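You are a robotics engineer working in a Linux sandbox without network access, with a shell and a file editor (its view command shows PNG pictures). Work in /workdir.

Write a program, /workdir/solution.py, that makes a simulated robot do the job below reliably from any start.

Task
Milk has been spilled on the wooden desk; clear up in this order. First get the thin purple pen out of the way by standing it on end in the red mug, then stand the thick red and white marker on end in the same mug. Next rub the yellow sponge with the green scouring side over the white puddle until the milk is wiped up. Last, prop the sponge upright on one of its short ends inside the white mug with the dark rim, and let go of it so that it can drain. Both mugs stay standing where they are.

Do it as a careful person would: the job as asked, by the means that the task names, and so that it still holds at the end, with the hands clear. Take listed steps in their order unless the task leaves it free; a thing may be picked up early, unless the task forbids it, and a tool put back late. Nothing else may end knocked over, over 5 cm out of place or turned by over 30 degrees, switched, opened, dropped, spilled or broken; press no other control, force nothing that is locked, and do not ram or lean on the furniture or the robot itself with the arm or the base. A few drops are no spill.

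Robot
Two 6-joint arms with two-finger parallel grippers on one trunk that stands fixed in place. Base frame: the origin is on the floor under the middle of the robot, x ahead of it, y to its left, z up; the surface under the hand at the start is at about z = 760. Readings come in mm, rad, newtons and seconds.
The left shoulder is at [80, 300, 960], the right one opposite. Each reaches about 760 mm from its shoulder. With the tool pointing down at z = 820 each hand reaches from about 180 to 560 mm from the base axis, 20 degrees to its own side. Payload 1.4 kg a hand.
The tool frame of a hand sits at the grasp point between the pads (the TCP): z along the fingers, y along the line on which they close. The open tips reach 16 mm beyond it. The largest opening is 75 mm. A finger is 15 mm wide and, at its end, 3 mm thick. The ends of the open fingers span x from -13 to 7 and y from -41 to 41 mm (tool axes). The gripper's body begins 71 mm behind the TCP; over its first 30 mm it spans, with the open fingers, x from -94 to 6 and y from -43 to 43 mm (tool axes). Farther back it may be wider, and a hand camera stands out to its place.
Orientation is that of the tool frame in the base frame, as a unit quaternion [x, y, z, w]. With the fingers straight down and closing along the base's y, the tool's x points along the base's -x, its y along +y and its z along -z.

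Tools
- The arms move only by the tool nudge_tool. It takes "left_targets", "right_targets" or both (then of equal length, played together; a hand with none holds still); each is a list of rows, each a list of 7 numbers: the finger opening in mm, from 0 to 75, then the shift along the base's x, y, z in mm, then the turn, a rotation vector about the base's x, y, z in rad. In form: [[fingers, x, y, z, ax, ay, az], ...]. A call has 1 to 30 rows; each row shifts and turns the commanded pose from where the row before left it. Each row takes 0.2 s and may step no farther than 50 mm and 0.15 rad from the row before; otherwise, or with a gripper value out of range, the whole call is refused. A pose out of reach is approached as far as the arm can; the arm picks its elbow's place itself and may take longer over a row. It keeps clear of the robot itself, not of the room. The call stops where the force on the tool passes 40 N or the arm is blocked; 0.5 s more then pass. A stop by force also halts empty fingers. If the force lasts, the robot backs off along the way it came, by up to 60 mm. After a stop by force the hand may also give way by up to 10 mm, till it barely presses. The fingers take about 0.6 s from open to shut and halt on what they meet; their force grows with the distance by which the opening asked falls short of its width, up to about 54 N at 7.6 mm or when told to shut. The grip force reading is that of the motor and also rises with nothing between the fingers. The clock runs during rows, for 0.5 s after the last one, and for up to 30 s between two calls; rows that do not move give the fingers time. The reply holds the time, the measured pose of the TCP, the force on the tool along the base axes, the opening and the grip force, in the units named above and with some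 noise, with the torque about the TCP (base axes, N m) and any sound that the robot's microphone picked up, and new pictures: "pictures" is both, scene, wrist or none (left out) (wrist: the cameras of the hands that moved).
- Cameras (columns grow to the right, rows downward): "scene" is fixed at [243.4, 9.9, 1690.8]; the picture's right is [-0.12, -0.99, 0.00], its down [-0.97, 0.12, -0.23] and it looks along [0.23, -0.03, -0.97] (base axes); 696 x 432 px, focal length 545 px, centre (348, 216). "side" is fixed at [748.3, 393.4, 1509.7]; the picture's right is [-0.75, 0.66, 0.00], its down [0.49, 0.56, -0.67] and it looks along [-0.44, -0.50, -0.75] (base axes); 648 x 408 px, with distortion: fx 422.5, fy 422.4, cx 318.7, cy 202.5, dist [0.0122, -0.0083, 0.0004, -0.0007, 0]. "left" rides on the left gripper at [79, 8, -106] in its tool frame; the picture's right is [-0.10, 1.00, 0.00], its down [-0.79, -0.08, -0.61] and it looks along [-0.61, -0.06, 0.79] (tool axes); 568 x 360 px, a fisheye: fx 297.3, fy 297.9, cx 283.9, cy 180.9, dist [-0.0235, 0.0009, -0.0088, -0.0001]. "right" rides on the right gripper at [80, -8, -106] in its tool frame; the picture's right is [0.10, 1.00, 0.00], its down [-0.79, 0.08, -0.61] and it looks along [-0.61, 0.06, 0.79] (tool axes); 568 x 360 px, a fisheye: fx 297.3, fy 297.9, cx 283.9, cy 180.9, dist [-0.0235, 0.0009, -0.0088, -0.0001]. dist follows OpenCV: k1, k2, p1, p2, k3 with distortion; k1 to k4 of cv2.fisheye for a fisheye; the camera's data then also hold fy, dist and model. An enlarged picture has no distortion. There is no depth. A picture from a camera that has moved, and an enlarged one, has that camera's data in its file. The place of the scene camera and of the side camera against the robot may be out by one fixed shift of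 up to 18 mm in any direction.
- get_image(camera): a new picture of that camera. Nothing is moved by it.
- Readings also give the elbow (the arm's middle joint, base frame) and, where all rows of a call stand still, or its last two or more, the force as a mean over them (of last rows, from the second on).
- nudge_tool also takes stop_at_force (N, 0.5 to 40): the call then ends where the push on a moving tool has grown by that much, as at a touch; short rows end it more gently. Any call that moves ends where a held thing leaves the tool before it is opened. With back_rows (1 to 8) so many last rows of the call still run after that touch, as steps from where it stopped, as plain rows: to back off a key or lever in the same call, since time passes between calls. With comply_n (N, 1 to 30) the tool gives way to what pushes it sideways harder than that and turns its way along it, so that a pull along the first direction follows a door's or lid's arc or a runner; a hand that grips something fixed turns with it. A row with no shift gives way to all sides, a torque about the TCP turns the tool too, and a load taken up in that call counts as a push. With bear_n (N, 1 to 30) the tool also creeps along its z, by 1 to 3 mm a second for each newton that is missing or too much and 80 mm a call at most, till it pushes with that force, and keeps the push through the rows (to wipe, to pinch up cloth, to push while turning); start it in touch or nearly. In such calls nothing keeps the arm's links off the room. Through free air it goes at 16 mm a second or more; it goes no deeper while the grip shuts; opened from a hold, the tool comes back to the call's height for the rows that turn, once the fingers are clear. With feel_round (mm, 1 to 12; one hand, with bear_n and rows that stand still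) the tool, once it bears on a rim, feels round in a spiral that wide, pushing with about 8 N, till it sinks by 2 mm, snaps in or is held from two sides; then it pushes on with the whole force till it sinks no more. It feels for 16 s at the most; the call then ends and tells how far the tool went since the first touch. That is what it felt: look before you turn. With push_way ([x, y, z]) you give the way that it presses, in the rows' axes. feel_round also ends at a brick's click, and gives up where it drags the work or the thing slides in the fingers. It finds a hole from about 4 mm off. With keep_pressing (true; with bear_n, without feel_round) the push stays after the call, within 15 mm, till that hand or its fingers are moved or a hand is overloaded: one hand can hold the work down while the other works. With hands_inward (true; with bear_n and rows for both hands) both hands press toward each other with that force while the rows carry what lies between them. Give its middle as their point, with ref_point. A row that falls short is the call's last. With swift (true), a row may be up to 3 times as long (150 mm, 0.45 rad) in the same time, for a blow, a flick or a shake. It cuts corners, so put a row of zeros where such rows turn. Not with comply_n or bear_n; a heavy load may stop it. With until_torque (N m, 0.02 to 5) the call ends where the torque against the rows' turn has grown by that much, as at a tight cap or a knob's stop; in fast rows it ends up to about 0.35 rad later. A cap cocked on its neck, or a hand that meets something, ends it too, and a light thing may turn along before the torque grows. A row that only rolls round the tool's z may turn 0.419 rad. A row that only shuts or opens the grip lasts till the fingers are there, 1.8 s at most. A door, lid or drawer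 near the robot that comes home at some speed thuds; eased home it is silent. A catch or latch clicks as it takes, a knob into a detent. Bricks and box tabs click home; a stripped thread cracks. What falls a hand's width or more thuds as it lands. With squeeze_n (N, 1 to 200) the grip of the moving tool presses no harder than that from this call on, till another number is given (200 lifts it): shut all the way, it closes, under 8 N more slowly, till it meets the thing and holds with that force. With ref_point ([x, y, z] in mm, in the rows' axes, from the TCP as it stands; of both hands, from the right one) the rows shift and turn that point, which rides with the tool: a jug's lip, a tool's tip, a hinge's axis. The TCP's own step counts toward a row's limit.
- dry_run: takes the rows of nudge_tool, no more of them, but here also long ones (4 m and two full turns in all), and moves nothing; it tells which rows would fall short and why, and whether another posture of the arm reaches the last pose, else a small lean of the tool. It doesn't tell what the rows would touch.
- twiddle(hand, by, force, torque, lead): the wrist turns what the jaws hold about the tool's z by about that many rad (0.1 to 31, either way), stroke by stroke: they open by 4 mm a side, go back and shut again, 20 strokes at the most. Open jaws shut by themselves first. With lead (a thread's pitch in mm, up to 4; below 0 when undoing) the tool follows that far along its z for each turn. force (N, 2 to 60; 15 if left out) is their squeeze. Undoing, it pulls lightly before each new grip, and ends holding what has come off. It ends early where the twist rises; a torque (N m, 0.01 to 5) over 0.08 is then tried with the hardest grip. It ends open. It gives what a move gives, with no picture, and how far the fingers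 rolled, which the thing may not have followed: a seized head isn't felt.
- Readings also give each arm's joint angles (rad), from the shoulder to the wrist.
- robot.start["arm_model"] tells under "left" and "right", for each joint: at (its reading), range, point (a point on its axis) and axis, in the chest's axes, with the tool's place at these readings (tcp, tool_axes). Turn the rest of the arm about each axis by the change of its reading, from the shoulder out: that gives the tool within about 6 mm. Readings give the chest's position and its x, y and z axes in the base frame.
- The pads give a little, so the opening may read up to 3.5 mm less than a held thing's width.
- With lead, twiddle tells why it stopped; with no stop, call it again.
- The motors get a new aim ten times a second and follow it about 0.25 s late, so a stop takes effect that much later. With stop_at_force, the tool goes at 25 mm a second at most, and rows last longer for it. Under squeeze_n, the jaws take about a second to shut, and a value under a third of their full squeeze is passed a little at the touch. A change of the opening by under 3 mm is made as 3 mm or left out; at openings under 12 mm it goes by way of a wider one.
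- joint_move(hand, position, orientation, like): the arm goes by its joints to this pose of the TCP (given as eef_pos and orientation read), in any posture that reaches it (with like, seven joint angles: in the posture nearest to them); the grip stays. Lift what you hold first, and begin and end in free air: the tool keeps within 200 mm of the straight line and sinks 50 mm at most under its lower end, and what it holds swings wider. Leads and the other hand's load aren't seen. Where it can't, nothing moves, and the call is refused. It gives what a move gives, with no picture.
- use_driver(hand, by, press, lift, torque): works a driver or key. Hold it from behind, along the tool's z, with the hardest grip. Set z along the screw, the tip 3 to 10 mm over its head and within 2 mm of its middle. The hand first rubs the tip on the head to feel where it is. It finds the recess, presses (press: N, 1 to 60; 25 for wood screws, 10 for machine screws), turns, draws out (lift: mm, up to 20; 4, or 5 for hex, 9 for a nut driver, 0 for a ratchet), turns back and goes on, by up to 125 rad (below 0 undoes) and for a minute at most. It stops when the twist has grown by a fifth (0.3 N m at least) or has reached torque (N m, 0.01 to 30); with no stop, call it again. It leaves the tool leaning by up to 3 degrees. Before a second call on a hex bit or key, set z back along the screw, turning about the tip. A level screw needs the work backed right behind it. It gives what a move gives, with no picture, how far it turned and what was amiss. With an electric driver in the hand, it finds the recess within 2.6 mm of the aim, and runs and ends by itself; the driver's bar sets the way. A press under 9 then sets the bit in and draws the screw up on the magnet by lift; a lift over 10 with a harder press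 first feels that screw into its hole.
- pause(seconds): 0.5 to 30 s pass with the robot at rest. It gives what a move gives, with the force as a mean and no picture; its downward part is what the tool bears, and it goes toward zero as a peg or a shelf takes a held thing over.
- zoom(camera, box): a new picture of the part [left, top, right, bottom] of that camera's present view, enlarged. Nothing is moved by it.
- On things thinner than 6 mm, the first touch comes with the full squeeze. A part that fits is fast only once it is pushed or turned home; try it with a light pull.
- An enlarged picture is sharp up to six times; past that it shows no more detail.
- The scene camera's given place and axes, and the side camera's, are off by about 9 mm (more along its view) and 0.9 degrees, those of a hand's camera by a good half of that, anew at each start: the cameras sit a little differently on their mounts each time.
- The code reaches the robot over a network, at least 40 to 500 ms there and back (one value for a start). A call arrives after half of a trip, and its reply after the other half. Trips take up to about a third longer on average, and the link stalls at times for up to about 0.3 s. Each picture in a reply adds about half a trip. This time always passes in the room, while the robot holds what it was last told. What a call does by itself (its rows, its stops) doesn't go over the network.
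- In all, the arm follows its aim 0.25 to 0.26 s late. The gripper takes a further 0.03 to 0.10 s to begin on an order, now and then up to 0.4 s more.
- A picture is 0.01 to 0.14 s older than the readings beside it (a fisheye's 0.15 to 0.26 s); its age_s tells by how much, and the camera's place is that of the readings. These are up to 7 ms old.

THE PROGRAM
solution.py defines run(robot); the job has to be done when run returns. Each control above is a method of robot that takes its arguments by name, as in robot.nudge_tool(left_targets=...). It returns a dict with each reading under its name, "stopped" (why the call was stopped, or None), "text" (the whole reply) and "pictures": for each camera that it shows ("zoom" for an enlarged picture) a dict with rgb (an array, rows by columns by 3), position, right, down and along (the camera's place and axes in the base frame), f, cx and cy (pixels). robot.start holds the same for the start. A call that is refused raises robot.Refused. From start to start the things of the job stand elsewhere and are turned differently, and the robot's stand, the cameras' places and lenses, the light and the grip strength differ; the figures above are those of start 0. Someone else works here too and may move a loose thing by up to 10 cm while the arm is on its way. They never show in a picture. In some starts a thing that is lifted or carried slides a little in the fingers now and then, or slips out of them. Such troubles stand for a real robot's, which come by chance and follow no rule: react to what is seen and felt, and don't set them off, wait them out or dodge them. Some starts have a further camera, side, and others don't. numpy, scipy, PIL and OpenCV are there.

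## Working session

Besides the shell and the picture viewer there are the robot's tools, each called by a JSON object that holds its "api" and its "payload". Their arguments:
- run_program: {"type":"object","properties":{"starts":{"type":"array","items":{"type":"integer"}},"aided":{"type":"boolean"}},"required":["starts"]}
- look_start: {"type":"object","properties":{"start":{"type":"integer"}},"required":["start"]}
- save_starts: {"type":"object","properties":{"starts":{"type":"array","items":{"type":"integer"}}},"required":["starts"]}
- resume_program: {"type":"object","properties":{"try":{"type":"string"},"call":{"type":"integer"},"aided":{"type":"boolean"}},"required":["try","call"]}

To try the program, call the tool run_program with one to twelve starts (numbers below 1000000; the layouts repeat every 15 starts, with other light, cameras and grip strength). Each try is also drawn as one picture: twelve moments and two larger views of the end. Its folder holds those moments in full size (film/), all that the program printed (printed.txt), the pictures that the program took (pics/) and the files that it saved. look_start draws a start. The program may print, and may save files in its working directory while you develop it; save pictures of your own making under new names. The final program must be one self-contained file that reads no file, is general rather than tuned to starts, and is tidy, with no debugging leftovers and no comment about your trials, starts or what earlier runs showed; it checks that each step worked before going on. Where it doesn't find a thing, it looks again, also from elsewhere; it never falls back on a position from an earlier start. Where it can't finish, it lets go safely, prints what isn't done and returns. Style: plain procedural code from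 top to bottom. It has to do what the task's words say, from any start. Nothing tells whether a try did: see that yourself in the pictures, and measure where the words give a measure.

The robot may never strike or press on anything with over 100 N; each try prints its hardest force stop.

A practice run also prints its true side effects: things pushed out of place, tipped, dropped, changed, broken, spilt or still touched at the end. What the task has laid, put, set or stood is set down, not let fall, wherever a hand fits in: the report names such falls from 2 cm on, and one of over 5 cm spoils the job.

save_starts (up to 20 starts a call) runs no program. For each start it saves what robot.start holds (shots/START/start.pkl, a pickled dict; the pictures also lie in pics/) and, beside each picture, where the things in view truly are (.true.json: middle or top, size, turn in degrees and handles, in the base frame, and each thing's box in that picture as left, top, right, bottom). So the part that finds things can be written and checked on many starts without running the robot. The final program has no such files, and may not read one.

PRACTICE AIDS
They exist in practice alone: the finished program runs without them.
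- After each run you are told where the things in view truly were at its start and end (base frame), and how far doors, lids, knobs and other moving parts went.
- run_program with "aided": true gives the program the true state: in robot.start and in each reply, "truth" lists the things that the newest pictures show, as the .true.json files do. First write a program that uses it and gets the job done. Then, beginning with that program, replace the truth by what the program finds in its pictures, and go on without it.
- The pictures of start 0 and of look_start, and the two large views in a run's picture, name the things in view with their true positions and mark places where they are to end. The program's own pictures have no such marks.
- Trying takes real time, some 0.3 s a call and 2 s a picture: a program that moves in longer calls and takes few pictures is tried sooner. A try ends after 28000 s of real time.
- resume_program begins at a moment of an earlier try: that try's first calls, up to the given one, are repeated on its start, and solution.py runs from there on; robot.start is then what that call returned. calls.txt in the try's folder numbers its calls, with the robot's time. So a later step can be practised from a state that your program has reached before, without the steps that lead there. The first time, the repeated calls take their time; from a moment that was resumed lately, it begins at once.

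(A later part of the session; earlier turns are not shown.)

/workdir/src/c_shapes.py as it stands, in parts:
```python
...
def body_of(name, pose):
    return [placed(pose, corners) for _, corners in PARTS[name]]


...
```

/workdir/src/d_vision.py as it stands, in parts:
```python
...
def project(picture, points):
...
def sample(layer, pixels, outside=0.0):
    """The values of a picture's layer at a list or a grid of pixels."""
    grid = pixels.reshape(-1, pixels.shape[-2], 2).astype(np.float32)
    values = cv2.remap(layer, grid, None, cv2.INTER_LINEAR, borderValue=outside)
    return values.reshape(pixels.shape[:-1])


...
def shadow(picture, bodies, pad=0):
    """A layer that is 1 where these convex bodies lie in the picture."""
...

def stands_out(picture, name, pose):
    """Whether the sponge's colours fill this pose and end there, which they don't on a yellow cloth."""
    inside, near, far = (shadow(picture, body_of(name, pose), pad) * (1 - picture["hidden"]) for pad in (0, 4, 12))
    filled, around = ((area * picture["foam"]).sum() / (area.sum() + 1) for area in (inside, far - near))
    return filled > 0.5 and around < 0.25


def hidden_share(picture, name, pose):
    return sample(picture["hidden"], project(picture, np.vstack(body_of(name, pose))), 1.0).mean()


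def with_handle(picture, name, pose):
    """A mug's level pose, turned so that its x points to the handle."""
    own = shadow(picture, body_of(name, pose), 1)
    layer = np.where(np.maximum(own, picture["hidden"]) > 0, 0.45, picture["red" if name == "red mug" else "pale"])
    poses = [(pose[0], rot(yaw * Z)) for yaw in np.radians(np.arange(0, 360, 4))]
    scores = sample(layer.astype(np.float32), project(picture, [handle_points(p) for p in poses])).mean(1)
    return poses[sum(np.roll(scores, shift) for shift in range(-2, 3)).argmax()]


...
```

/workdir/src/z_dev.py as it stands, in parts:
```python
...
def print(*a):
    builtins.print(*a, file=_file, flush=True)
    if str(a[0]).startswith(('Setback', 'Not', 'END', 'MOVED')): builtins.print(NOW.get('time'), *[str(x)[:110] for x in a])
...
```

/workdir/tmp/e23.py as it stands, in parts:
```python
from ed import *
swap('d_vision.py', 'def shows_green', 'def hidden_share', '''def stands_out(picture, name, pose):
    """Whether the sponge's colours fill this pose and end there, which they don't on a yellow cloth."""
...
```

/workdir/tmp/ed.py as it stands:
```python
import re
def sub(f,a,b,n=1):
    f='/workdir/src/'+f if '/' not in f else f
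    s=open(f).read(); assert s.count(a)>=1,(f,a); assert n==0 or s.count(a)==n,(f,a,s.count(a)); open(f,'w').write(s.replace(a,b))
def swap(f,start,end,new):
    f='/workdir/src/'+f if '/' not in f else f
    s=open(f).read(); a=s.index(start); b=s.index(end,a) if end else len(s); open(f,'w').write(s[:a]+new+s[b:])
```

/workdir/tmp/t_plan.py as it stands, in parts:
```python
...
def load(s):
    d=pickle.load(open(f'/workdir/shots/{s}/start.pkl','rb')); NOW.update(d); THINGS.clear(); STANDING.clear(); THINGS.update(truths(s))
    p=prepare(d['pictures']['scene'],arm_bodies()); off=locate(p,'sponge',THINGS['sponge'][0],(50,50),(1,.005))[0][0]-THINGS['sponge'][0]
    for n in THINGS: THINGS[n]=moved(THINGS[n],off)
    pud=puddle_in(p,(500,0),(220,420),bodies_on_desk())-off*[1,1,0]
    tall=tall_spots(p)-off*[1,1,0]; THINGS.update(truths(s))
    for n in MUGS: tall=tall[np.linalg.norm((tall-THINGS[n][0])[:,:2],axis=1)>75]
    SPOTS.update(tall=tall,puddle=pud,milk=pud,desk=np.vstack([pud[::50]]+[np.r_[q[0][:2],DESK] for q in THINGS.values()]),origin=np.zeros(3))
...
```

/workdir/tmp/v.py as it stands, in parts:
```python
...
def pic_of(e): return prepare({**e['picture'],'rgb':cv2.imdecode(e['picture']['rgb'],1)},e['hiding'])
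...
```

```bash
cd /workdir/tmp; cat > t16.py <<'E'
from v import *
def parts(picture,name,pose):
    inside, near, far = (shadow(picture, body_of(name, pose), pad) * (1 - picture["hidden"]) for pad in (0, 4, 12))
    return [round(float((area * picture["foam"]).sum() / (area.sum() + 1)),2) for area in (inside, far - near)], round(float(hidden_share(picture,name,pose)),2)
for run in sorted(glob.glob('../runs/01[245]_start*')):
    L,M=pickle.load(open(run+'/log.pkl','rb')); out=[]
    for i,e in enumerate(L[:70]):
        if 'desk_views' in e['where']:
            for k,n,p,q in e['fits']:
                if k=='locate' and n=='sponge' and q>.5 and (len(out)<2 or '31' in run and len(out)<9): out.append((i,round(float(q),2),parts(pic_of(e),n,p)))
    print(run[8:],out)
E
python t16.py; python v.py 014_start31 2 420 '52,58'
```

```text
012_start10 [(0, 0.93, ([0.96, 0.0], 0.0)), (18, 0.93, ([0.96, 0.0], 0.0))]
012_start11 [(0, 0.94, ([0.95, 0.0], 0.0)), (18, 0.94, ([0.95, 0.0], 0.0))]
012_start12 [(0, 0.94, ([0.93, 0.0], 0.0)), (19, 0.94, ([0.93, 0.0], 0.0))]
012_start13 [(0, 0.86, ([1.0, 0.0], 0.0)), (17, 0.85, ([1.0, 0.0], 0.0))]
012_start14 [(0, 0.95, ([0.95, 0.0], 0.0)), (17, 0.95, ([0.94, 0.0], 0.0))]
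012_start15 [(0, 0.94, ([0.96, 0.0], 0.0)), (18, 0.94, ([0.96, 0.0], 0.0))]
012_start16 [(0, 0.92, ([0.93, 0.0], 0.0)), (17, 0.92, ([0.93, 0.0], 0.0))]
012_start5 [(0, 0.93, ([0.95, 0.0], 0.0)), (18, 0.93, ([0.94, 0.0], 0.0))]
012_start6 [(0, 0.95, ([0.99, 0.0], 0.0)), (18, 0.95, ([0.99, 0.0], 0.0))]
012_start7 [(0, 0.93, ([0.97, 0.0], 0.0)), (18, 0.93, ([0.97, 0.0], 0.0))]
012_start8 [(0, 0.92, ([0.96, 0.0], 0.0)), (17, 0.92, ([0.96, 0.0], 0.0))]
012_start9 [(0, 0.94, ([0.95, 0.0], 0.0)), (18, 0.94, ([0.95, 0.0], 0.0))]
014_start17 [(0, 0.94, ([0.98, 0.0], 0.0)), (18, 0.94, ([0.98, 0.0], 0.0))]
014_start18 [(0, 0.94, ([0.96, 0.0], 0.0)), (18, 0.94, ([0.96, 0.0], 0.0))]
014_start19 [(0, 0.95, ([0.97, 0.0], 0.0)), (17, 0.95, ([0.97, 0.0], 0.0))]
014_start20 [(0, 0.94, ([0.99, 0.0], 0.0)), (18, 0.94, ([0.99, 0.0], 0.0))]
014_start21 [(0, 0.95, ([0.98, 0.0], 0.0)), (18, 0.95, ([0.99, 0.0], 0.0))]
014_start22 [(0, 0.93, ([0.98, 0.0], 0.0)), (18, 0.91, ([0.98, 0.0], 0.0))]
014_start23 [(0, 0.92, ([0.96, 0.0], 0.0)), (17, 0.92, ([0.96, 0.0], 0.0))]
014_start24 [(0, 0.94, ([0.98, 0.01], 0.0)), (6, 0.94, ([0.98, 0.01], 0.0))]
014_start25 [(0, 0.95, ([0.99, 0.0], 0.0)), (17, 0.95, ([0.99, 0.0], 0.0))]
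014_start26 [(0, 0.82, ([1.0, 0.02], 0.0)), (20, 0.84, ([1.0, 0.02], 0.0))]
014_start29 [(0, 0.92, ([0.94, 0.0], 0.0)), (19, 0.92, ([0.94, 0.0], 0.0))]
014_start31 [(0, 0.92, ([0.92, 0.0], 0.0)), (18, 0.92, ([0.93, 0.0], 0.0)), (37, 0.92, ([0.92, 0.0], 0.0)), (49, 0.53, ([0.43, 0.15], 0.0)), (52, 0.76, ([0.8, 0.02], 0.39)), (55, 0.51, ([0.34, 0.15], 0.0)), (58, 0.77, ([0.81, 0.02], 0.39)), (64, 0.55, ([0.43, 0.16], 0.0)), (67, 0.76, ([0.8, 0.02], 0.39))]
015_start31 [(0, 0.54, ([0.43, 0.15], 0.0)), (5, 0.92, ([0.77, 0.0], 0.0)), (8, 0.76, ([0.8, 0.02], 0.39)), (9, 0.75, ([0.81, 0.0], 0.32)), (10, 0.92, ([0.77, 0.0], 0.0)), (13, 0.77, ([0.81, 0.02], 0.39)), (14, 0.74, ([0.8, 0.0], 0.32)), (15, 0.92, ([0.77, 0.0], 0.0)), (18, 0.78, ([0.77, 0.0], 0.0))]
```

View /workdir/tmp/m.png

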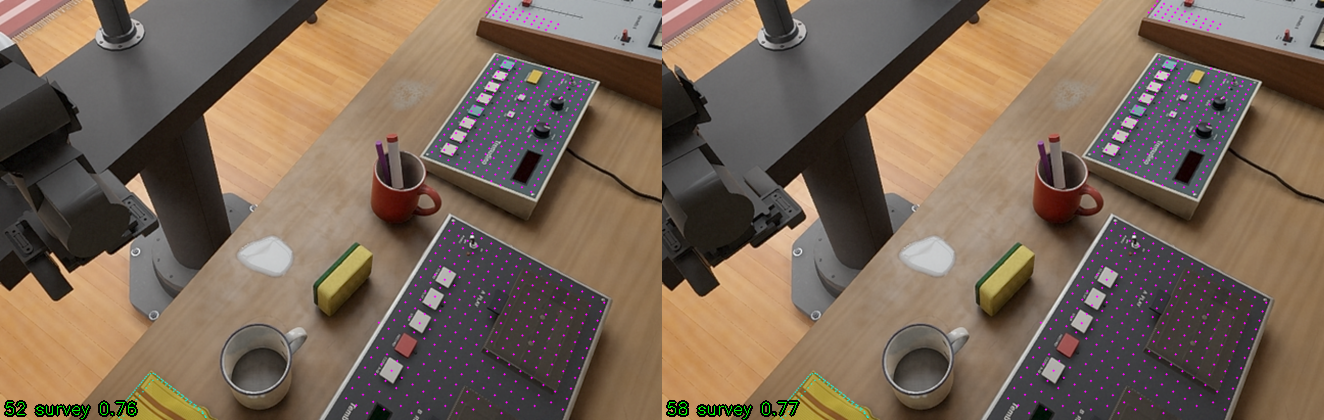

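```bash
cd /workdir/tmp; cat > e24.py <<'E'
from ed import *
swap('d_vision.py','def stands_out(','def with_handle(','''def hidden_share(picture, name, pose):
    return sample(picture["hidden"], project(picture, np.vstack(body_of(name, pose))), 1.0).mean()


def stands_out(picture, name, pose):
    """Whether the sponge's colours fill this pose and are seen to end there, which they don't on a yellow cloth."""
    inside, near, far = (shadow(picture, body_of(name, pose), pad) * (1 - picture["hidden"]) for pad in (0, 4, 12))
    filled, around = ((area * picture["foam"]).sum() / (area.sum() + 1) for area in (inside, far - near))
    return filled > 0.5 and around < 0.25 and hidden_share(picture, name, pose) < 0.15


''')
E
python e24.py; cd ..; bash tmp/build.sh; python -c "import solution"; rm -f log.txt
```

```text
1556 solution.py
```

{"api": "resume_program", "payload": {"try": "014_start31", "call": 110, "aided": true}}

```text
start 31: the program ran to its end; ended at 414 s after 211 calls; force stops 0; side effects: none; picture: runs/016_start31/film.png
truly, at the start (base frame, mm): pen middle [508.0, -63.0, 765.0], turned 1.0 degrees; mug middle [548.0, 20.0, 807.0], turned 0.0 degrees; marker pen middle [421.0, 157.0, 769.0], turned -86.0 degrees; sponge middle [556.0, -150.0, 776.0]; enamel mug middle [525.0, -308.0, 800.0], turned 70.0 degrees; step four button middle [563.0, 288.0, 800.0], slid to -0.0 (shut 0.0, open 3.0); step three button middle [563.0, 324.0, 800.0], slid to -0.0 (shut 0.0, open 3.0); step five button middle [563.0, 252.0, 800.0], slid to -0.0 (shut 0.0, open 3.0); step two button middle [563.0, 360.0, 800.0], slid to -0.0 (shut 0.0, open 3.0); step six button middle [563.0, 216.0, 800.0], slid to -0.0 (shut 0.0, open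 3.0); step one button middle [563.0, 396.0, 800.0], slid to -0.0 (shut 0.0, open 3.0); step seven button middle [563.0, 180.0, 800.0], slid to -0.0 (shut 0.0, open 3.0); pattern clear button middle [619.0, 320.0, 808.0], slid to -0.0 (shut 0.0, open 3.0); tap tempo button middle [619.0, 270.0, 808.0], slid to -0.0 (shut 0.0, open 3.0); step eight button middle [563.0, 144.0, 800.0], slid to -0.0 (shut 0.0, open 3.0); dust cloth middle [487.0, -496.0, 761.0], its own corners [[383.0, -596.0, 761.0], [581.0, -600.0, 762.0], [585.0, -402.0, 762.0], [391.0, -397.0, 762.0]], 100% lying open
truly, at the end (base frame, mm): pen middle [508.0, 19.0, 830.0], turned -3.0 degrees; mug middle [548.0, 20.0, 807.0], turned 0.0 degrees; marker pen middle [525.0, 26.0, 829.0], turned -39.0 degrees; sponge middle [520.0, -324.0, 811.0]; enamel mug middle [525.0, -308.0, 800.0], turned 69.0 degrees; dust cloth middle [487.0, -496.0, 761.0], its own corners [[383.0, -596.0, 761.0], [581.0, -600.0, 762.0], [585.0, -402.0, 762.0], [391.0, -397.0, 762.0]], 100% lying open; step two button middle [563.0, 360.0, 800.0], slid to -0.0 (shut 0.0, open 3.0); step three button middle [563.0, 324.0, 800.0], slid to -0.0 (shut 0.0, open 3.0); step one button middle [563.0, 396.0, 800.0], slid to -0.0 (shut 0.0, open 3.0); step four button middle [563.0, 288.0, 800.0], slid to -0.0 (shut 0.0, open 3.0); step five button middle [563.0, 252.0, 800.0], slid to -0.0 (shut 0.0, open 3.0); step six button middle [563.0, 216.0, 800.0], slid to -0.0 (shut 0.0, open 3.0); step seven button middle [563.0, 180.0, 800.0], slid to -0.0 (shut 0.0, open 3.0); master fader middle [526.0, 580.0, 817.0], slid to -0.0 (shut 0.0, open 110.0); pattern clear button middle [619.0, 320.0, 808.0], slid to -0.0 (shut 0.0,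 open 3.0); drum machine start button middle [619.0, 385.0, 808.0], slid to -0.0 (shut 0.0, open 3.0)
truly, parts that move: step four button slides from 0 (shut) to 3 (open) mm: -0 at the start, -0 to -0 on the way, -0 at the end; step three button slides from 0 (shut) to 3 (open) mm: -0 at the start, -0 to -0 on the way, -0 at the end; step five button slides from 0 (shut) to 3 (open) mm: -0 at the start, -0 to -0 on the way, -0 at the end; step two button slides from 0 (shut) to 3 (open) mm: -0 at the start, -0 to -0 on the way, -0 at the end; step six button slides from 0 (shut) to 3 (open) mm: -0 at the start, -0 to -0 on the way, -0 at the end; step one button slides from 0 (shut) to 3 (open) mm: -0 at the start, -0 to -0 on the way, -0 at the end; step seven button slides from 0 (shut) to 3 (open) mm: -0 at the start, -0 to -0 on the way, -0 at the end; pattern clear button slides from 0 (shut) to 3 (open) mm: -0 at the start, -0 to -0 on the way, -0 at the end
410.8 END
```

View /workdir/runs/016_start31/film.png

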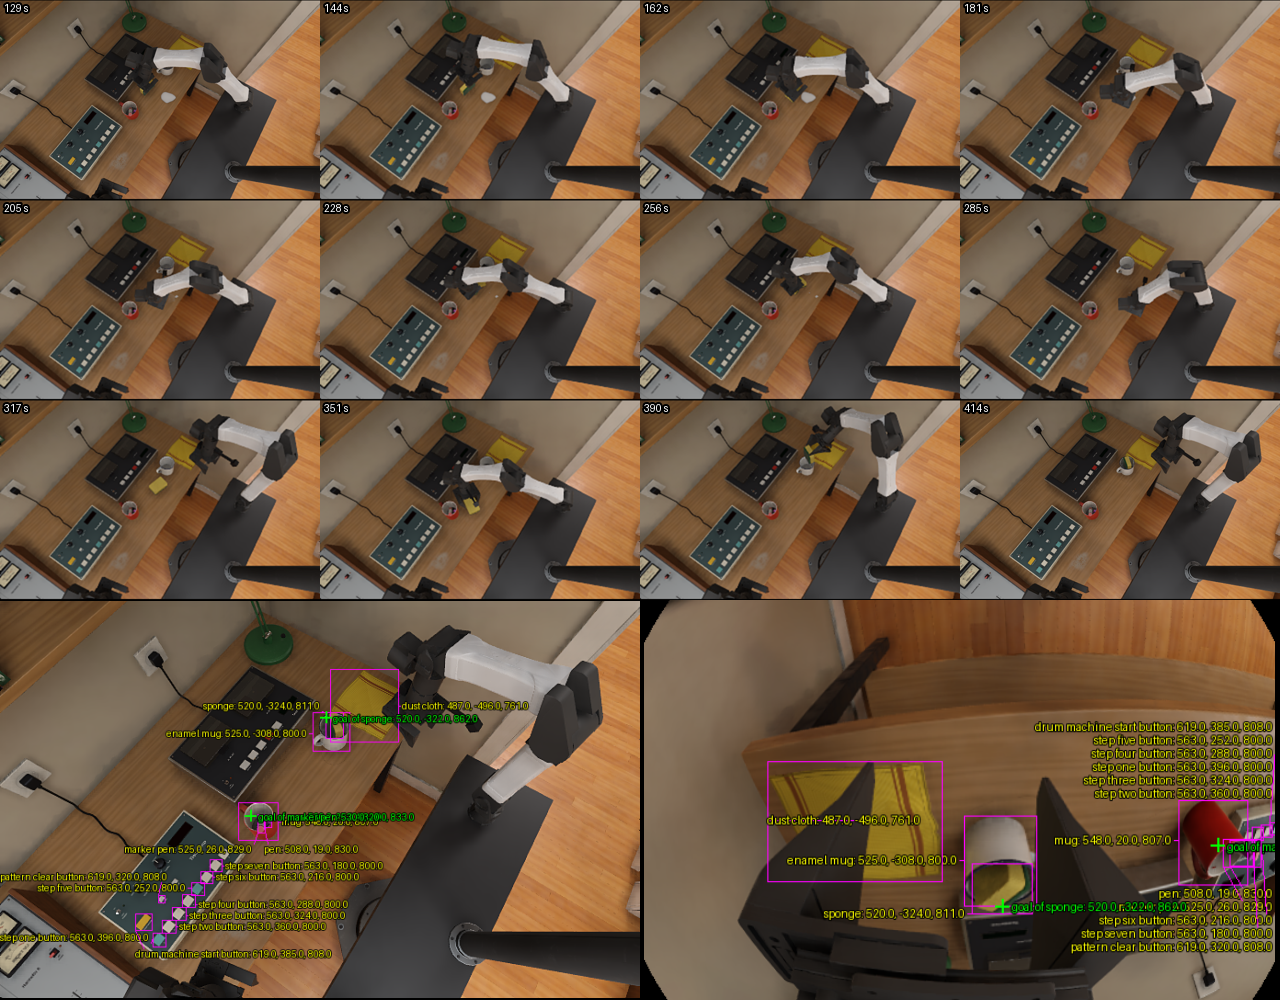

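```bash
cd /workdir; python tmp/p.py 016_start31 0 300 | cut -c1-150 | grep -v "^[0-9]* t=.*\(travel\|park\)" | head -120
```

```text
     TRUE pen [508, 19, 830] 108 mug [548, 20, 807]  marker pen [525, 26, 829] 104 sponge [541, -152, 793]  enamel mug [525, -308, 800] 
 handle white mug 72
 [1] standing sponge q=0.30 [503.3 -345.4 818.9] x [0.14, 0.13, -0.98]
 handle red mug 4
 [2] standing pen q=0.95 [490.1 10.5 829.2] x [0.26, -0.0, -0.97]
 [2] standing marker q=1.00 [510.4 32.9 831.3] x [0.17, 0.21, 0.96]
SURVEY 135.9 lying ['red mug', 'white mug', 'sponge on edge'] standing ['pen', 'marker'] puddle 4280 [395.5 -178. 760. ]
 [3] q=0.95 there [536.5 -147.7 791.9] level [-0.2 2. ]
10 t=146.0 r tip_over/come_over/steer n=4 [537.4 -144.2 877.2] lag [-3.7 -1.2 7.4] Fz -0.5 o 75.0 0.1 
 [4] q=0.96 there [540.3 -148.9 790.2] level [1. 1.7]
12 t=148.0 r tip_over/steer n=4 [543.1 -144.9 822.7] lag [-0.8 1.8 6.9] Fz 1.1 o 75.0 0.0 
13 t=150.2 r tip_over/glide n=8 [476.5 -142.6 813.3] lag [-3. -4.6 -2.5] Fz 0.5 o 75.0 0.1 
     TRUE sponge [504, -146, 786] 
14 t=151.9 r tip_over/rise/glide n=5 [475.8 -141.6 912. ] lag [-3.7 -3.6 -8. ] Fz -1.1 o 75.0 0.0 
     TRUE sponge [494, -145, 776] 
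 handle white mug 72
 handle red mug 0
 [7] standing pen q=0.95 [490.1 10.5 829.2] x [0.26, -0.0, -0.97]
 [7] standing marker q=1.00 [510.4 32.9 831.3] x [0.17, 0.21, 0.96]
SURVEY 155.2 lying ['sponge', 'red mug', 'white mug'] standing ['pen', 'marker'] puddle 4280 [395.5 -178. 760. ]
 milk left 4351.5
PLAN sponge middle 0.04 right [82.4 0. 0. ] (37.0, 8) cpu 0.2
 [9] q=0.97 there [492.9 -147.9 775.2] level [1.6 0.6]
24 t=165.0 r pick_up/come_over/steer n=4 [489.4 -148.4 852.4] lag [-4.9 0.1 3.7] Fz -0.2 o 75.0 0.0 
 [12] q=0.97 there [495. -151. 773.2] level [2.1 -0.6]
26 t=166.8 r pick_up/straddle_sponge/come_over/steer n=3 [497. -154.3 822.1] lag [-2.4 0.7 6.1] Fz 1.3 o 75.0 0.1 
 [13] q=0.98 there [495.2 -150.7 772.9] level [2.4 -0.7]
28 t=169.2 r pick_up/straddle_sponge/come_over/steer n=6 [495.5 -154.7 819.8] lag [-1.5 0.4 6.6] Fz 1.0 o 75.0 0.0 
 [14] q=0.98 there [495.1 -150.2 772.7] level [2.3 -0.7]
30 t=170.9 r pick_up/straddle_sponge/steer n=3 [495.9 -154.2 798.1] lag [0.1 0.4 6.5] Fz 1.5 o 75.0 0.1 
 [15] q=0.97 there [494.9 -149.8 772.1] level [2.3 -0.7]
32 t=172.5 r pick_up/straddle_sponge/steer n=3 [493.9 -154.6 781. ] lag [-0.1 -0.5 7. ] Fz 1.9 o 75.0 0.1 
 [16] q=0.97 there [494.4 -148.5 772. ] level [2.3 -0.7]
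34 t=175.7 r pick_up/set_fingers n=1 [492.4 -155.3 778.2] lag [-1.6 -1.2 4.2] Fz 1.5 o 42.2 9.5 
     TRUE sponge [494, -146, 776] 
35 t=177.5 r pick_up/rise/glide n=5 [487.9 -157.4 827.7] lag [-6.1 -3.3 -42.3] Fz -0.3 o 42.2 8.5 stopped in row 3 (right hand): the held thing left t
     TRUE sponge [489, -148, 823] 
36 t=178.8 r pick_up/rise/glide n=3 [493.1 -155.1 867.2] lag [-0.9 -1. -2.8] Fz -1.7 o 42.2 8.6 
     TRUE sponge [493, -145, 863] 
 [17] held sponge q=0.68 [-2.7 0. 13.8] foot [42.4 0.4 27.1] pitch -73.6
     TRUE sponge [416, -164, 871] 
 [18] held sponge q=0.69 [-3.3 -0.1 13.5] foot [41.7 0.2 26.9] pitch -73.4
41 t=183.9 r wipe/steer n=6 [415.8 -174.4 792.7] lag [3. 0.7 4. ] Fz 1.0 o 42.2 8.5 
     TRUE sponge [415, -166, 788] 
42 t=185.0 r wipe/touch_down/glide n=2 [415.8 -176. 788.4] lag [3. -0.9 5.7] Fz 2.9 o 42.2 9.3 
     TRUE sponge [416, -167, 785] 
43 t=186.1 r wipe/touch_down/glide n=2 [416.5 -175.4 786.2] lag [3.7 -0.3 9.5] Fz 4.0 o 42.2 9.8 
     TRUE sponge [416, -167, 783] 
44 t=187.2 r wipe/touch_down/glide n=2 [416.7 -176. 785.3] lag [3.9 -0.9 10.1] Fz 4.2 o 42.2 9.3 
     TRUE sponge [416, -167, 782] 
45 t=189.6 r wipe n=9 [424.1 -178.2 783.2] lag [-5.7 -6. 8. ] Fz 4.9 o 42.2 9.6 
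     TRUE sponge [422, -170, 781] 
46 t=192.1 r wipe n=9 [405.5 -175.3 782.5] lag [15.1 3.9 7.3] Fz 1.1 o 42.2 8.9 
     TRUE sponge [407, -164, 781] 
47 t=194.6 r wipe n=9 [445.7 -177.7 786.2] lag [-3.8 -9. 11. ] Fz 3.8 o 42.2 9.3 
     TRUE sponge [444, -171, 783] 
48 t=197.1 r wipe n=9 [388.8 -170.3 781.3] lag [15.1 11.8 6.1] Fz 1.1 o 42.2 9.3 
     TRUE sponge [390, -157, 780] 
49 t=199.6 r wipe n=9 [453.4 -176.9 785.8] lag [-3. -9.4 10.6] Fz 3.6 o 42.2 9.5 
     TRUE sponge [452, -170, 783] 
50 t=202.1 r wipe n=9 [389.6 -169.4 781. ] lag [15.9 12.7 5.8] Fz 2.2 o 42.2 9.7 
     TRUE sponge [390, -156, 780] 
51 t=204.6 r wipe n=9 [452.6 -176.2 785.7] lag [-3.8 -8.7 10.5] Fz 3.4 o 42.2 9.6 
     TRUE sponge [451, -169, 783] 
52 t=207.1 r wipe n=9 [387.5 -171.3 780.9] lag [13.8 10.8 5.7] Fz 1.4 o 42.2 9.7 
     TRUE sponge [388, -158, 779] 
53 t=209.6 r wipe n=9 [453.2 -177.3 786.1] lag [-3.2 -9.8 10.9] Fz 3.6 o 42.2 9.8 
     TRUE sponge [452, -170, 784] 
54 t=212.0 r wipe n=9 [402.8 -171.9 781.7] lag [17.3 8.1 6.5] Fz 2.1 o 42.2 9.7 
     TRUE sponge [404, -159, 780] 
55 t=214.7 r wipe n=10 [414.7 -172.3 783.1] lag [-0.3 2.5 7.9] Fz 4.0 o 42.2 9.3 
     TRUE sponge [413, -161, 781] 
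56 t=215.9 r wipe/rise/glide n=4 [414.4 -175.6 854.8] lag [-0.6 -0.8 -5.2] Fz -1.9 o 42.2 9.2 stopped in row 4 (right hand): the held thing left the t
     TRUE sponge [414, -165, 849] 
57 t=216.8 r wipe/rise/glide n=1 [414.2 -174.9 855. ] lag [-0.8 -0.1 -5. ] Fz -1.6 o 42.2 9.1 
     TRUE sponge [413, -165, 849] 
 [20] held sponge q=0.70 [-2.3 -0.1 13.9] foot [42.7 0.3 27.3] pitch -73.4
     TRUE sponge [501, -188, 868] 
 [21] held sponge q=0.69 [-3.2 -0.1 13.5] foot [41.8 0.3 27.1] pitch -73.2
61 t=222.1 r lay_down/steer n=5 [499.5 -197.2 797. ] lag [-0.2 2.7 5.6] Fz 0.6 o 42.2 8.7 
     TRUE sponge [502, -188, 790] 
62 t=223.2 r lay_down/touch_down/glide n=2 [500.8 -196.8 794.5] lag [1.1 3.1 9.1] Fz 3.1 o 42.2 8.6 
     TRUE sponge [503, -188, 788] 
63 t=224.3 r lay_down/touch_down/glide n=2 [500.8 -198.5 790.2] lag [1.1 1.4 10.8] Fz 3.7 o 42.2 9.5 
     TRUE sponge [502, -189, 785] 
64 t=225.3 r lay_down/touch_down/glide n=2 [500.6 -199.9 786.4] lag [0.9 -0. 13. ] Fz 4.6 o 42.2 9.7 
     TRUE sponge [502, -190, 782] 
65 t=226.4 r lay_down/touch_down/glide n=2 [501.3 -199.7 784.8] lag [1.6 0.2 17.4] Fz 3.9 o 42.2 9.5 
     TRUE sponge [503, -191, 781] 
66 t=227.5 r lay_down/touch_down/glide n=2 [500.4 -200.1 786.4] lag [0.7 -0.2 9.2] Fz 2.0 o 42.2 9.8 
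     TRUE sponge [502, -191, 782] 
67 t=228.6 r lay_down/let_go/set_fingers n=1 [502. -198.6 784.7] lag [2.3 1.3 7.5] Fz 1.4 o 75.0 0.1 
     TRUE sponge [502, -195, 776] 
68 t=230.5 r lay_down/let_go/glide n=6 [501.2 -183.9 846.9] lag [-0.8 -3.7 -7.7] Fz -1.0 o 75.0 0.0 
 hangs False
 handle white mug 72
 handle red mug 0
 [25] standing pen q=0.95 [490.1 10.5 829.2] x [0.26, -0.0, -0.97]
 [25] standing marker q=1.00 [510.4 32.9 831.3] x [0.17, 0.21, 0.96]
SURVEY 235.0 lying ['sponge', 'red mug', 'white mug'] standing ['pen', 'marker'] puddle 4280 [395.5 -178. 760. ]
 milk left 200.25
PLAN sponge middle 0.07 right [74.9 0. 0. ] (37.0, 8) cpu 0.2
 [27] q=0.97 there [501.5 -197.2 774.6] level [2.1 -0.1]
80 t=244.6 r pick_up/come_over/steer n=4 [499.4 -199.8 851.2] lag [-2.2 1.4 4.5] Fz -1.3 o 75.0 0.1 
 [30] q=0.97 there [502.3 -198.1 773.6] level [2.2 -0.5]
82 t=246.4 r pick_up/straddle_sponge/come_over/steer n=3 [506.2 -199.2 823.2] lag [2.7 4.3 7.5] Fz 1.7 o 75.0 0.1 
 [31] q=0.98 there [502.6 -199.2 772.8] level [2.3 -0.6]
84 t=248.8 r pick_up/straddle_sponge/come_over/steer n=6 [502.6 -204.6 818.8] lag [4. 2.7 7. ] Fz 2.1 o 75.0 0.0 
 [32] q=0.98 there [502.5 -199.2 772.7] level [2.4 -0.7]
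86 t=250.5 r pick_up/straddle_sponge/steer n=3 [501.2 -204.5 797. ] lag [3.9 1.4 5.7] Fz 2.5 o 75.0 0.2 
 [33] q=0.96 there [502.9 -198. 772.2] level [2.4 -0.7]
88 t=252.1 r pick_up/straddle_sponge/steer n=3 [501.4 -203.2 780.7] lag [3.8 0.1 5.8] Fz 0.7 o 75.0 0.1 
 [34] q=0.97 there [502.4 -196.3 772.1] level [2.4 -0.7]
90 t=255.7 r pick_up/set_fingers n=1 [501.4 -204.1 780.8] lag [3.8 -0.8 5.9] Fz 0.2 o 41.8 9.7 stopped in row 1 (right hand): the held thing left the 
     TRUE sponge [503, -195, 776] 
91 t=256.6 r pick_up/set_fingers n=1 [501. -203.6 779.6] lag [3.4 -0.3 4.7] Fz 3.0 o 41.8 9.5 
92 t=258.3 r pick_up/rise/glide n=5 [493.8 -206.2 861.7] lag [-3.8 -2.9 -8.3] Fz -2.9 o 41.8 8.2 
     TRUE sponge [495, -198, 855] 
 [35] held sponge q=0.66 [-2.6 -0. 15.3] foot [42.5 -0.1 28.3] pitch -74.0
     TRUE sponge [379, -195, 870] 
```

{"api": "run_program", "payload": {"starts": [27,28,30,32,33,34,35,36,37,38,39,46], "aided": true}}

```text
start 27: the program ran to its end; ended at 328 s after 238 calls; force stops 0; side effects: none; picture: runs/017_start27/film.png
truly, at the start (base frame, mm): pen middle [472.0, 20.0, 765.0], turned 12.0 degrees; mug middle [548.0, 120.0, 807.0], turned 0.0 degrees; marker pen middle [419.0, 285.0, 769.0], turned 148.0 degrees; sponge middle [552.0, -85.0, 776.0]; enamel mug middle [469.0, -220.0, 800.0], turned -28.0 degrees; dust cloth middle [487.0, -396.0, 761.0], its own corners [[383.0, -496.0, 761.0], [581.0, -500.0, 762.0], [585.0, -302.0, 762.0], [391.0, -297.0, 762.0]], 100% lying open; step six button middle [563.0, 316.0, 800.0], slid to -0.0 (shut 0.0, open 3.0); step seven button middle [563.0, 280.0, 800.0], slid to -0.0 (shut 0.0, open 3.0); step five button middle [563.0, 352.0, 800.0], slid to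 -0.0 (shut 0.0, open 3.0); step eight button middle [563.0, 244.0, 800.0], slid to -0.0 (shut 0.0, open 3.0); step four button middle [563.0, 388.0, 800.0], slid to -0.0 (shut 0.0, open 3.0); step three button middle [563.0, 424.0, 800.0], slid to -0.0 (shut 0.0, open 3.0); tap tempo button middle [619.0, 370.0, 808.0], slid to -0.0 (shut 0.0, open 3.0); step two button middle [563.0, 460.0, 800.0], slid to -0.0 (shut 0.0, open 3.0); pattern clear button middle [619.0, 420.0, 808.0], slid to -0.0 (shut 0.0, open 3.0); drum machine middle [625.0, 370.0, 790.0], turned -90.0 degrees
truly, at the end (base frame, mm): pen middle [515.0, 112.0, 827.0], turned 18.0 degrees; mug middle [548.0, 120.0, 807.0], turned 0.0 degrees; marker pen middle [518.0, 137.0, 834.0], turned -83.0 degrees; sponge middle [457.0, -211.0, 811.0]; enamel mug middle [469.0, -220.0, 800.0], turned -28.0 degrees; dust cloth middle [487.0, -396.0, 761.0], its own corners [[383.0, -496.0, 761.0], [581.0, -500.0, 762.0], [585.0, -302.0, 762.0], [391.0, -297.0, 762.0]], 100% lying open; step five button middle [563.0, 352.0, 800.0], slid to -0.0 (shut 0.0, open 3.0); step six button middle [563.0, 316.0, 800.0], slid to -0.0 (shut 0.0, open 3.0); step four button middle [563.0, 388.0, 800.0], slid to -0.0 (shut 0.0, open 3.0); step seven button middle [563.0, 280.0, 800.0], slid to -0.0 (shut 0.0, open 3.0); step three button middle [563.0, 424.0, 800.0], slid to -0.0 (shut 0.0, open 3.0); step eight button middle [563.0, 244.0, 800.0], slid to -0.0 (shut 0.0, open 3.0); step two button middle [563.0, 460.0, 800.0], slid to -0.0 (shut 0.0, open 3.0); tap tempo button middle [619.0, 370.0, 808.0], slid to -0.0 (shut 0.0, open 3.0); pattern clear button middle [619.0, 420.0, 808.0], slid to -0.0 (shut 0.0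, open 3.0); drum machine start button middle [619.0, 485.0, 808.0], slid to -0.0 (shut 0.0, open 3.0)
truly, parts that move: step six button slides from 0 (shut) to 3 (open) mm: -0 at the start, -0 to -0 on the way, -0 at the end; step seven button slides from 0 (shut) to 3 (open) mm: -0 at the start, -0 to -0 on the way, -0 at the end; step five button slides from 0 (shut) to 3 (open) mm: -0 at the start, -0 to -0 on the way, -0 at the end; step eight button slides from 0 (shut) to 3 (open) mm: -0 at the start, -0 to -0 on the way, -0 at the end; step four button slides from 0 (shut) to 3 (open) mm: -0 at the start, -0 to -0 on the way, -0 at the end; step three button slides from 0 (shut) to 3 (open) mm: -0 at the start, -0 to -0 on the way, -0 at the end; tap tempo button slides from 0 (shut) to 3 (open) mm: -0 at the start, -0 to -0 on the way, -0 at the end; step two button slides from 0 (shut) to 3 (open) mm: -0 at the start, -0 to -0 on the way, -0 at the end
102.3 Setback: the marker has not gone into the red mug
324.1 END

start 28: the program ran to its end; ended at 41 s after 36 calls; force stops 0; side effects: sponge was laid on the spill, not wiped over it; picture: runs/017_start28/film.png
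truly, at the start (base frame, mm): pen middle [540.0, -2.0, 765.0], turned -2.0 degrees; mug middle [561.0, 81.0, 807.0], turned 157.0 degrees; marker pen middle [489.0, 246.0, 769.0], turned 92.0 degrees; sponge middle [590.0, -60.0, 776.0]; enamel mug middle [567.0, -226.0, 800.0], turned -155.0 degrees; dust cloth middle [537.0, -396.0, 761.0], its own corners [[433.0, -496.0, 761.0], [631.0, -500.0, 762.0], [635.0, -302.0, 762.0], [441.0, -297.0, 762.0]], 100% lying open; step six button middle [613.0, 316.0, 800.0], slid to -0.0 (shut 0.0, open 3.0); step seven button middle [613.0, 280.0, 800.0], slid to -0.0 (shut 0.0, open 3.0); step five button middle [613.0, 352.0, 800.0], slid to -0.0 (shut 0.0, open 3.0); step eight button middle [613.0, 244.0, 800.0], slid to -0.0 (shut 0.0, open 3.0); step four button middle [613.0, 388.0, 800.0], slid to -0.0 (shut 0.0, open 3.0); step three button middle [613.0, 424.0, 800.0], slid to -0.0 (shut 0.0, open 3.0); step two button middle [613.0, 460.0, 800.0], slid to -0.0 (shut 0.0, open 3.0); tap tempo button middle [669.0, 370.0, 808.0], slid to -0.0 (shut 0.0, open 3.0); step one button middle [613.0, 496.0, 800.0], slid to -0.0 (shut 0.0, open 3.0); pattern clear button middle [669.0, 420.0, 808.0], slid to -0.0 (shut 0.0, open 3.0)
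truly, at the end (base frame, mm): pen middle [540.0, -2.0, 765.0], turned -2.0 degrees; mug middle [465.0, 85.0, 807.0], turned 160.0 degrees; marker pen middle [489.0, 246.0, 769.0], turned 92.0 degrees; sponge middle [590.0, -60.0, 776.0]; enamel mug middle [567.0, -226.0, 800.0], turned -155.0 degrees; dust cloth middle [537.0, -396.0, 761.0], its own corners [[433.0, -496.0, 761.0], [631.0, -500.0, 762.0], [635.0, -302.0, 762.0], [441.0, -297.0, 762.0]], 100% lying open; step five button middle [613.0, 352.0, 800.0], slid to -0.0 (shut 0.0, open 3.0); step six button middle [613.0, 316.0, 800.0], slid to -0.0 (shut 0.0, open 3.0); step four button middle [613.0, 388.0, 800.0], slid to -0.0 (shut 0.0, open 3.0); step seven button middle [613.0, 280.0, 800.0], slid to -0.0 (shut 0.0, open 3.0); step three button middle [613.0, 424.0, 800.0], slid to -0.0 (shut 0.0, open 3.0); step eight button middle [613.0, 244.0, 800.0], slid to -0.0 (shut 0.0, open 3.0); step two button middle [613.0, 460.0, 800.0], slid to -0.0 (shut 0.0, open 3.0); step one button middle [613.0, 496.0, 800.0], slid to -0.0 (shut 0.0, open 3.0); tap tempo button middle [669.0, 370.0, 808.0], slid to -0.0 (shut 0.0, open 3.0); pattern clear button middle [669.0, 420.0, 808.0], slid to -0.0 (shut 0.0, open 3.0)
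truly, parts that move: step six button slides from 0 (shut) to 3 (open) mm: -0 at the start, -0 to -0 on the way, -0 at the end; step seven button slides from 0 (shut) to 3 (open) mm: -0 at the start, -0 to -0 on the way, -0 at the end; step five button slides from 0 (shut) to 3 (open) mm: -0 at the start, -0 to -0 on the way, -0 at the end; step eight button slides from 0 (shut) to 3 (open) mm: -0 at the start, -0 to -0 on the way, -0 at the end; step four button slides from 0 (shut) to 3 (open) mm: -0 at the start, -0 to -0 on the way, -0 at the end; step three button slides from 0 (shut) to 3 (open) mm: -0 at the start, -0 to -0 on the way, -0 at the end; step two button slides from 0 (shut) to 3 (open) mm: -0 at the start, -0 to -0 on the way, -0 at the end; tap tempo button slides from 0 (shut) to 3 (open) mm: -0 at the start, -0 to -0 on the way, -0 at the end
10.5 MOVED red mug [-97.6   7.4   0. ]
10.5 Setback: there is no room for the hand at the pen
15.9 Setback: there is no way to take the pen
15.9 Setback: there is no way to take the pen
15.9 Setback: there is no way to take the pen
15.9 Setback: there is no way to take the pen
15.9 Setback: there is no way to take the pen
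15.9 Setback: there is no way to take the pen
15.9 Setback: there is no way to take the pen
15.9 Not done: stand the pen in the red mug
15.9 Not done: stand the marker in the red mug
15.9 Not done: wipe up the milk
15.9 Not done: stand the sponge in the white mug
15.9 END

start 30: the program ran to its end; ended at 220 s after 182 calls; force stops 1, the hardest at 40 N; side effects: none; picture: runs/017_start30/film.png
truly, at the start (base frame, mm): pen middle [545.0, 30.0, 765.0], turned 0.0 degrees; mug middle [579.0, 118.0, 807.0], turned 12.0 degrees; marker pen middle [448.0, 143.0, 769.0], turned -116.0 degrees; sponge middle [603.0, -89.0, 776.0]; enamel mug middle [529.0, -210.0, 800.0], turned 41.0 degrees; dust cloth middle [537.0, -396.0, 761.0], its own corners [[433.0, -496.0, 761.0], [631.0, -500.0, 762.0], [635.0, -302.0, 762.0], [441.0, -297.0, 762.0]], 100% lying open; step six button middle [613.0, 316.0, 800.0], slid to -0.0 (shut 0.0, open 3.0); step seven button middle [613.0, 280.0, 800.0], slid to -0.0 (shut 0.0, open 3.0); step five button middle [613.0, 352.0, 800.0], slid to -0.0 (shut 0.0, open 3.0); step eight button middle [613.0, 244.0, 800.0], slid to -0.0 (shut 0.0, open 3.0); step four button middle [613.0, 388.0, 800.0], slid to -0.0 (shut 0.0, open 3.0); step three button middle [613.0, 424.0, 800.0], slid to -0.0 (shut 0.0, open 3.0); step two button middle [613.0, 460.0, 800.0], slid to -0.0 (shut 0.0, open 3.0); tap tempo button middle [669.0, 370.0, 808.0], slid to -0.0 (shut 0.0, open 3.0); step one button middle [613.0, 496.0, 800.0], slid to -0.0 (shut 0.0, open 3.0); pattern clear button middle [669.0, 420.0, 808.0], slid to -0.0 (shut 0.0, open 3.0)
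truly, at the end (base frame, mm): pen middle [543.0, 108.0, 828.0], turned 10.0 degrees; mug middle [579.0, 118.0, 807.0], turned 12.0 degrees; marker pen middle [561.0, 130.0, 834.0], turned -83.0 degrees; sponge middle [517.0, -224.0, 811.0]; enamel mug middle [529.0, -210.0, 800.0], turned 41.0 degrees; dust cloth middle [537.0, -396.0, 761.0], its own corners [[433.0, -496.0, 761.0], [631.0, -500.0, 762.0], [635.0, -302.0, 762.0], [441.0, -297.0, 762.0]], 100% lying open; step five button middle [613.0, 352.0, 800.0], slid to -0.0 (shut 0.0, open 3.0); step six button middle [613.0, 316.0, 800.0], slid to -0.0 (shut 0.0, open 3.0); step four button middle [613.0, 388.0, 800.0], slid to -0.0 (shut 0.0, open 3.0); step seven button middle [613.0, 280.0, 800.0], slid to -0.0 (shut 0.0, open 3.0); step three button middle [613.0, 424.0, 800.0], slid to -0.0 (shut 0.0, open 3.0); step eight button middle [613.0, 244.0, 800.0], slid to -0.0 (shut 0.0, open 3.0); tap tempo button middle [669.0, 370.0, 808.0], slid to -0.0 (shut 0.0, open 3.0); pattern clear button middle [669.0, 420.0, 808.0], slid to -0.0 (shut 0.0, open 3.0); drum machine start button middle [669.0, 485.0, 808.0], slid to -0.0 (shut 0.0, open 3.0); drum machine middle [675.0, 370.0, 790.0], turned -90.0 degrees
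truly, parts that move: step six button slides from 0 (shut) to 3 (open) mm: -0 at the start, -0 to -0 on the way, -0 at the end; step seven button slides from 0 (shut) to 3 (open) mm: -0 at the start, -0 to -0 on the way, -0 at the end; step five button slides from 0 (shut) to 3 (open) mm: -0 at the start, -0 to -0 on the way, -0 at the end; step eight button slides from 0 (shut) to 3 (open) mm: -0 at the start, -0 to -0 on the way, -0 at the end; step four button slides from 0 (shut) to 3 (open) mm: -0 at the start, -0 to -0 on the way, -0 at the end; step three button slides from 0 (shut) to 3 (open) mm: -0 at the start, -0 to -0 on the way, -0 at the end; step two button slides from 0 (shut) to 3 (open) mm: -0 at the start, -0 to -0 on the way, -0 at the end; tap tempo button slides from 0 (shut) to 3 (open) mm: -0 at the start, -0 to -0 on the way, -0 at the end
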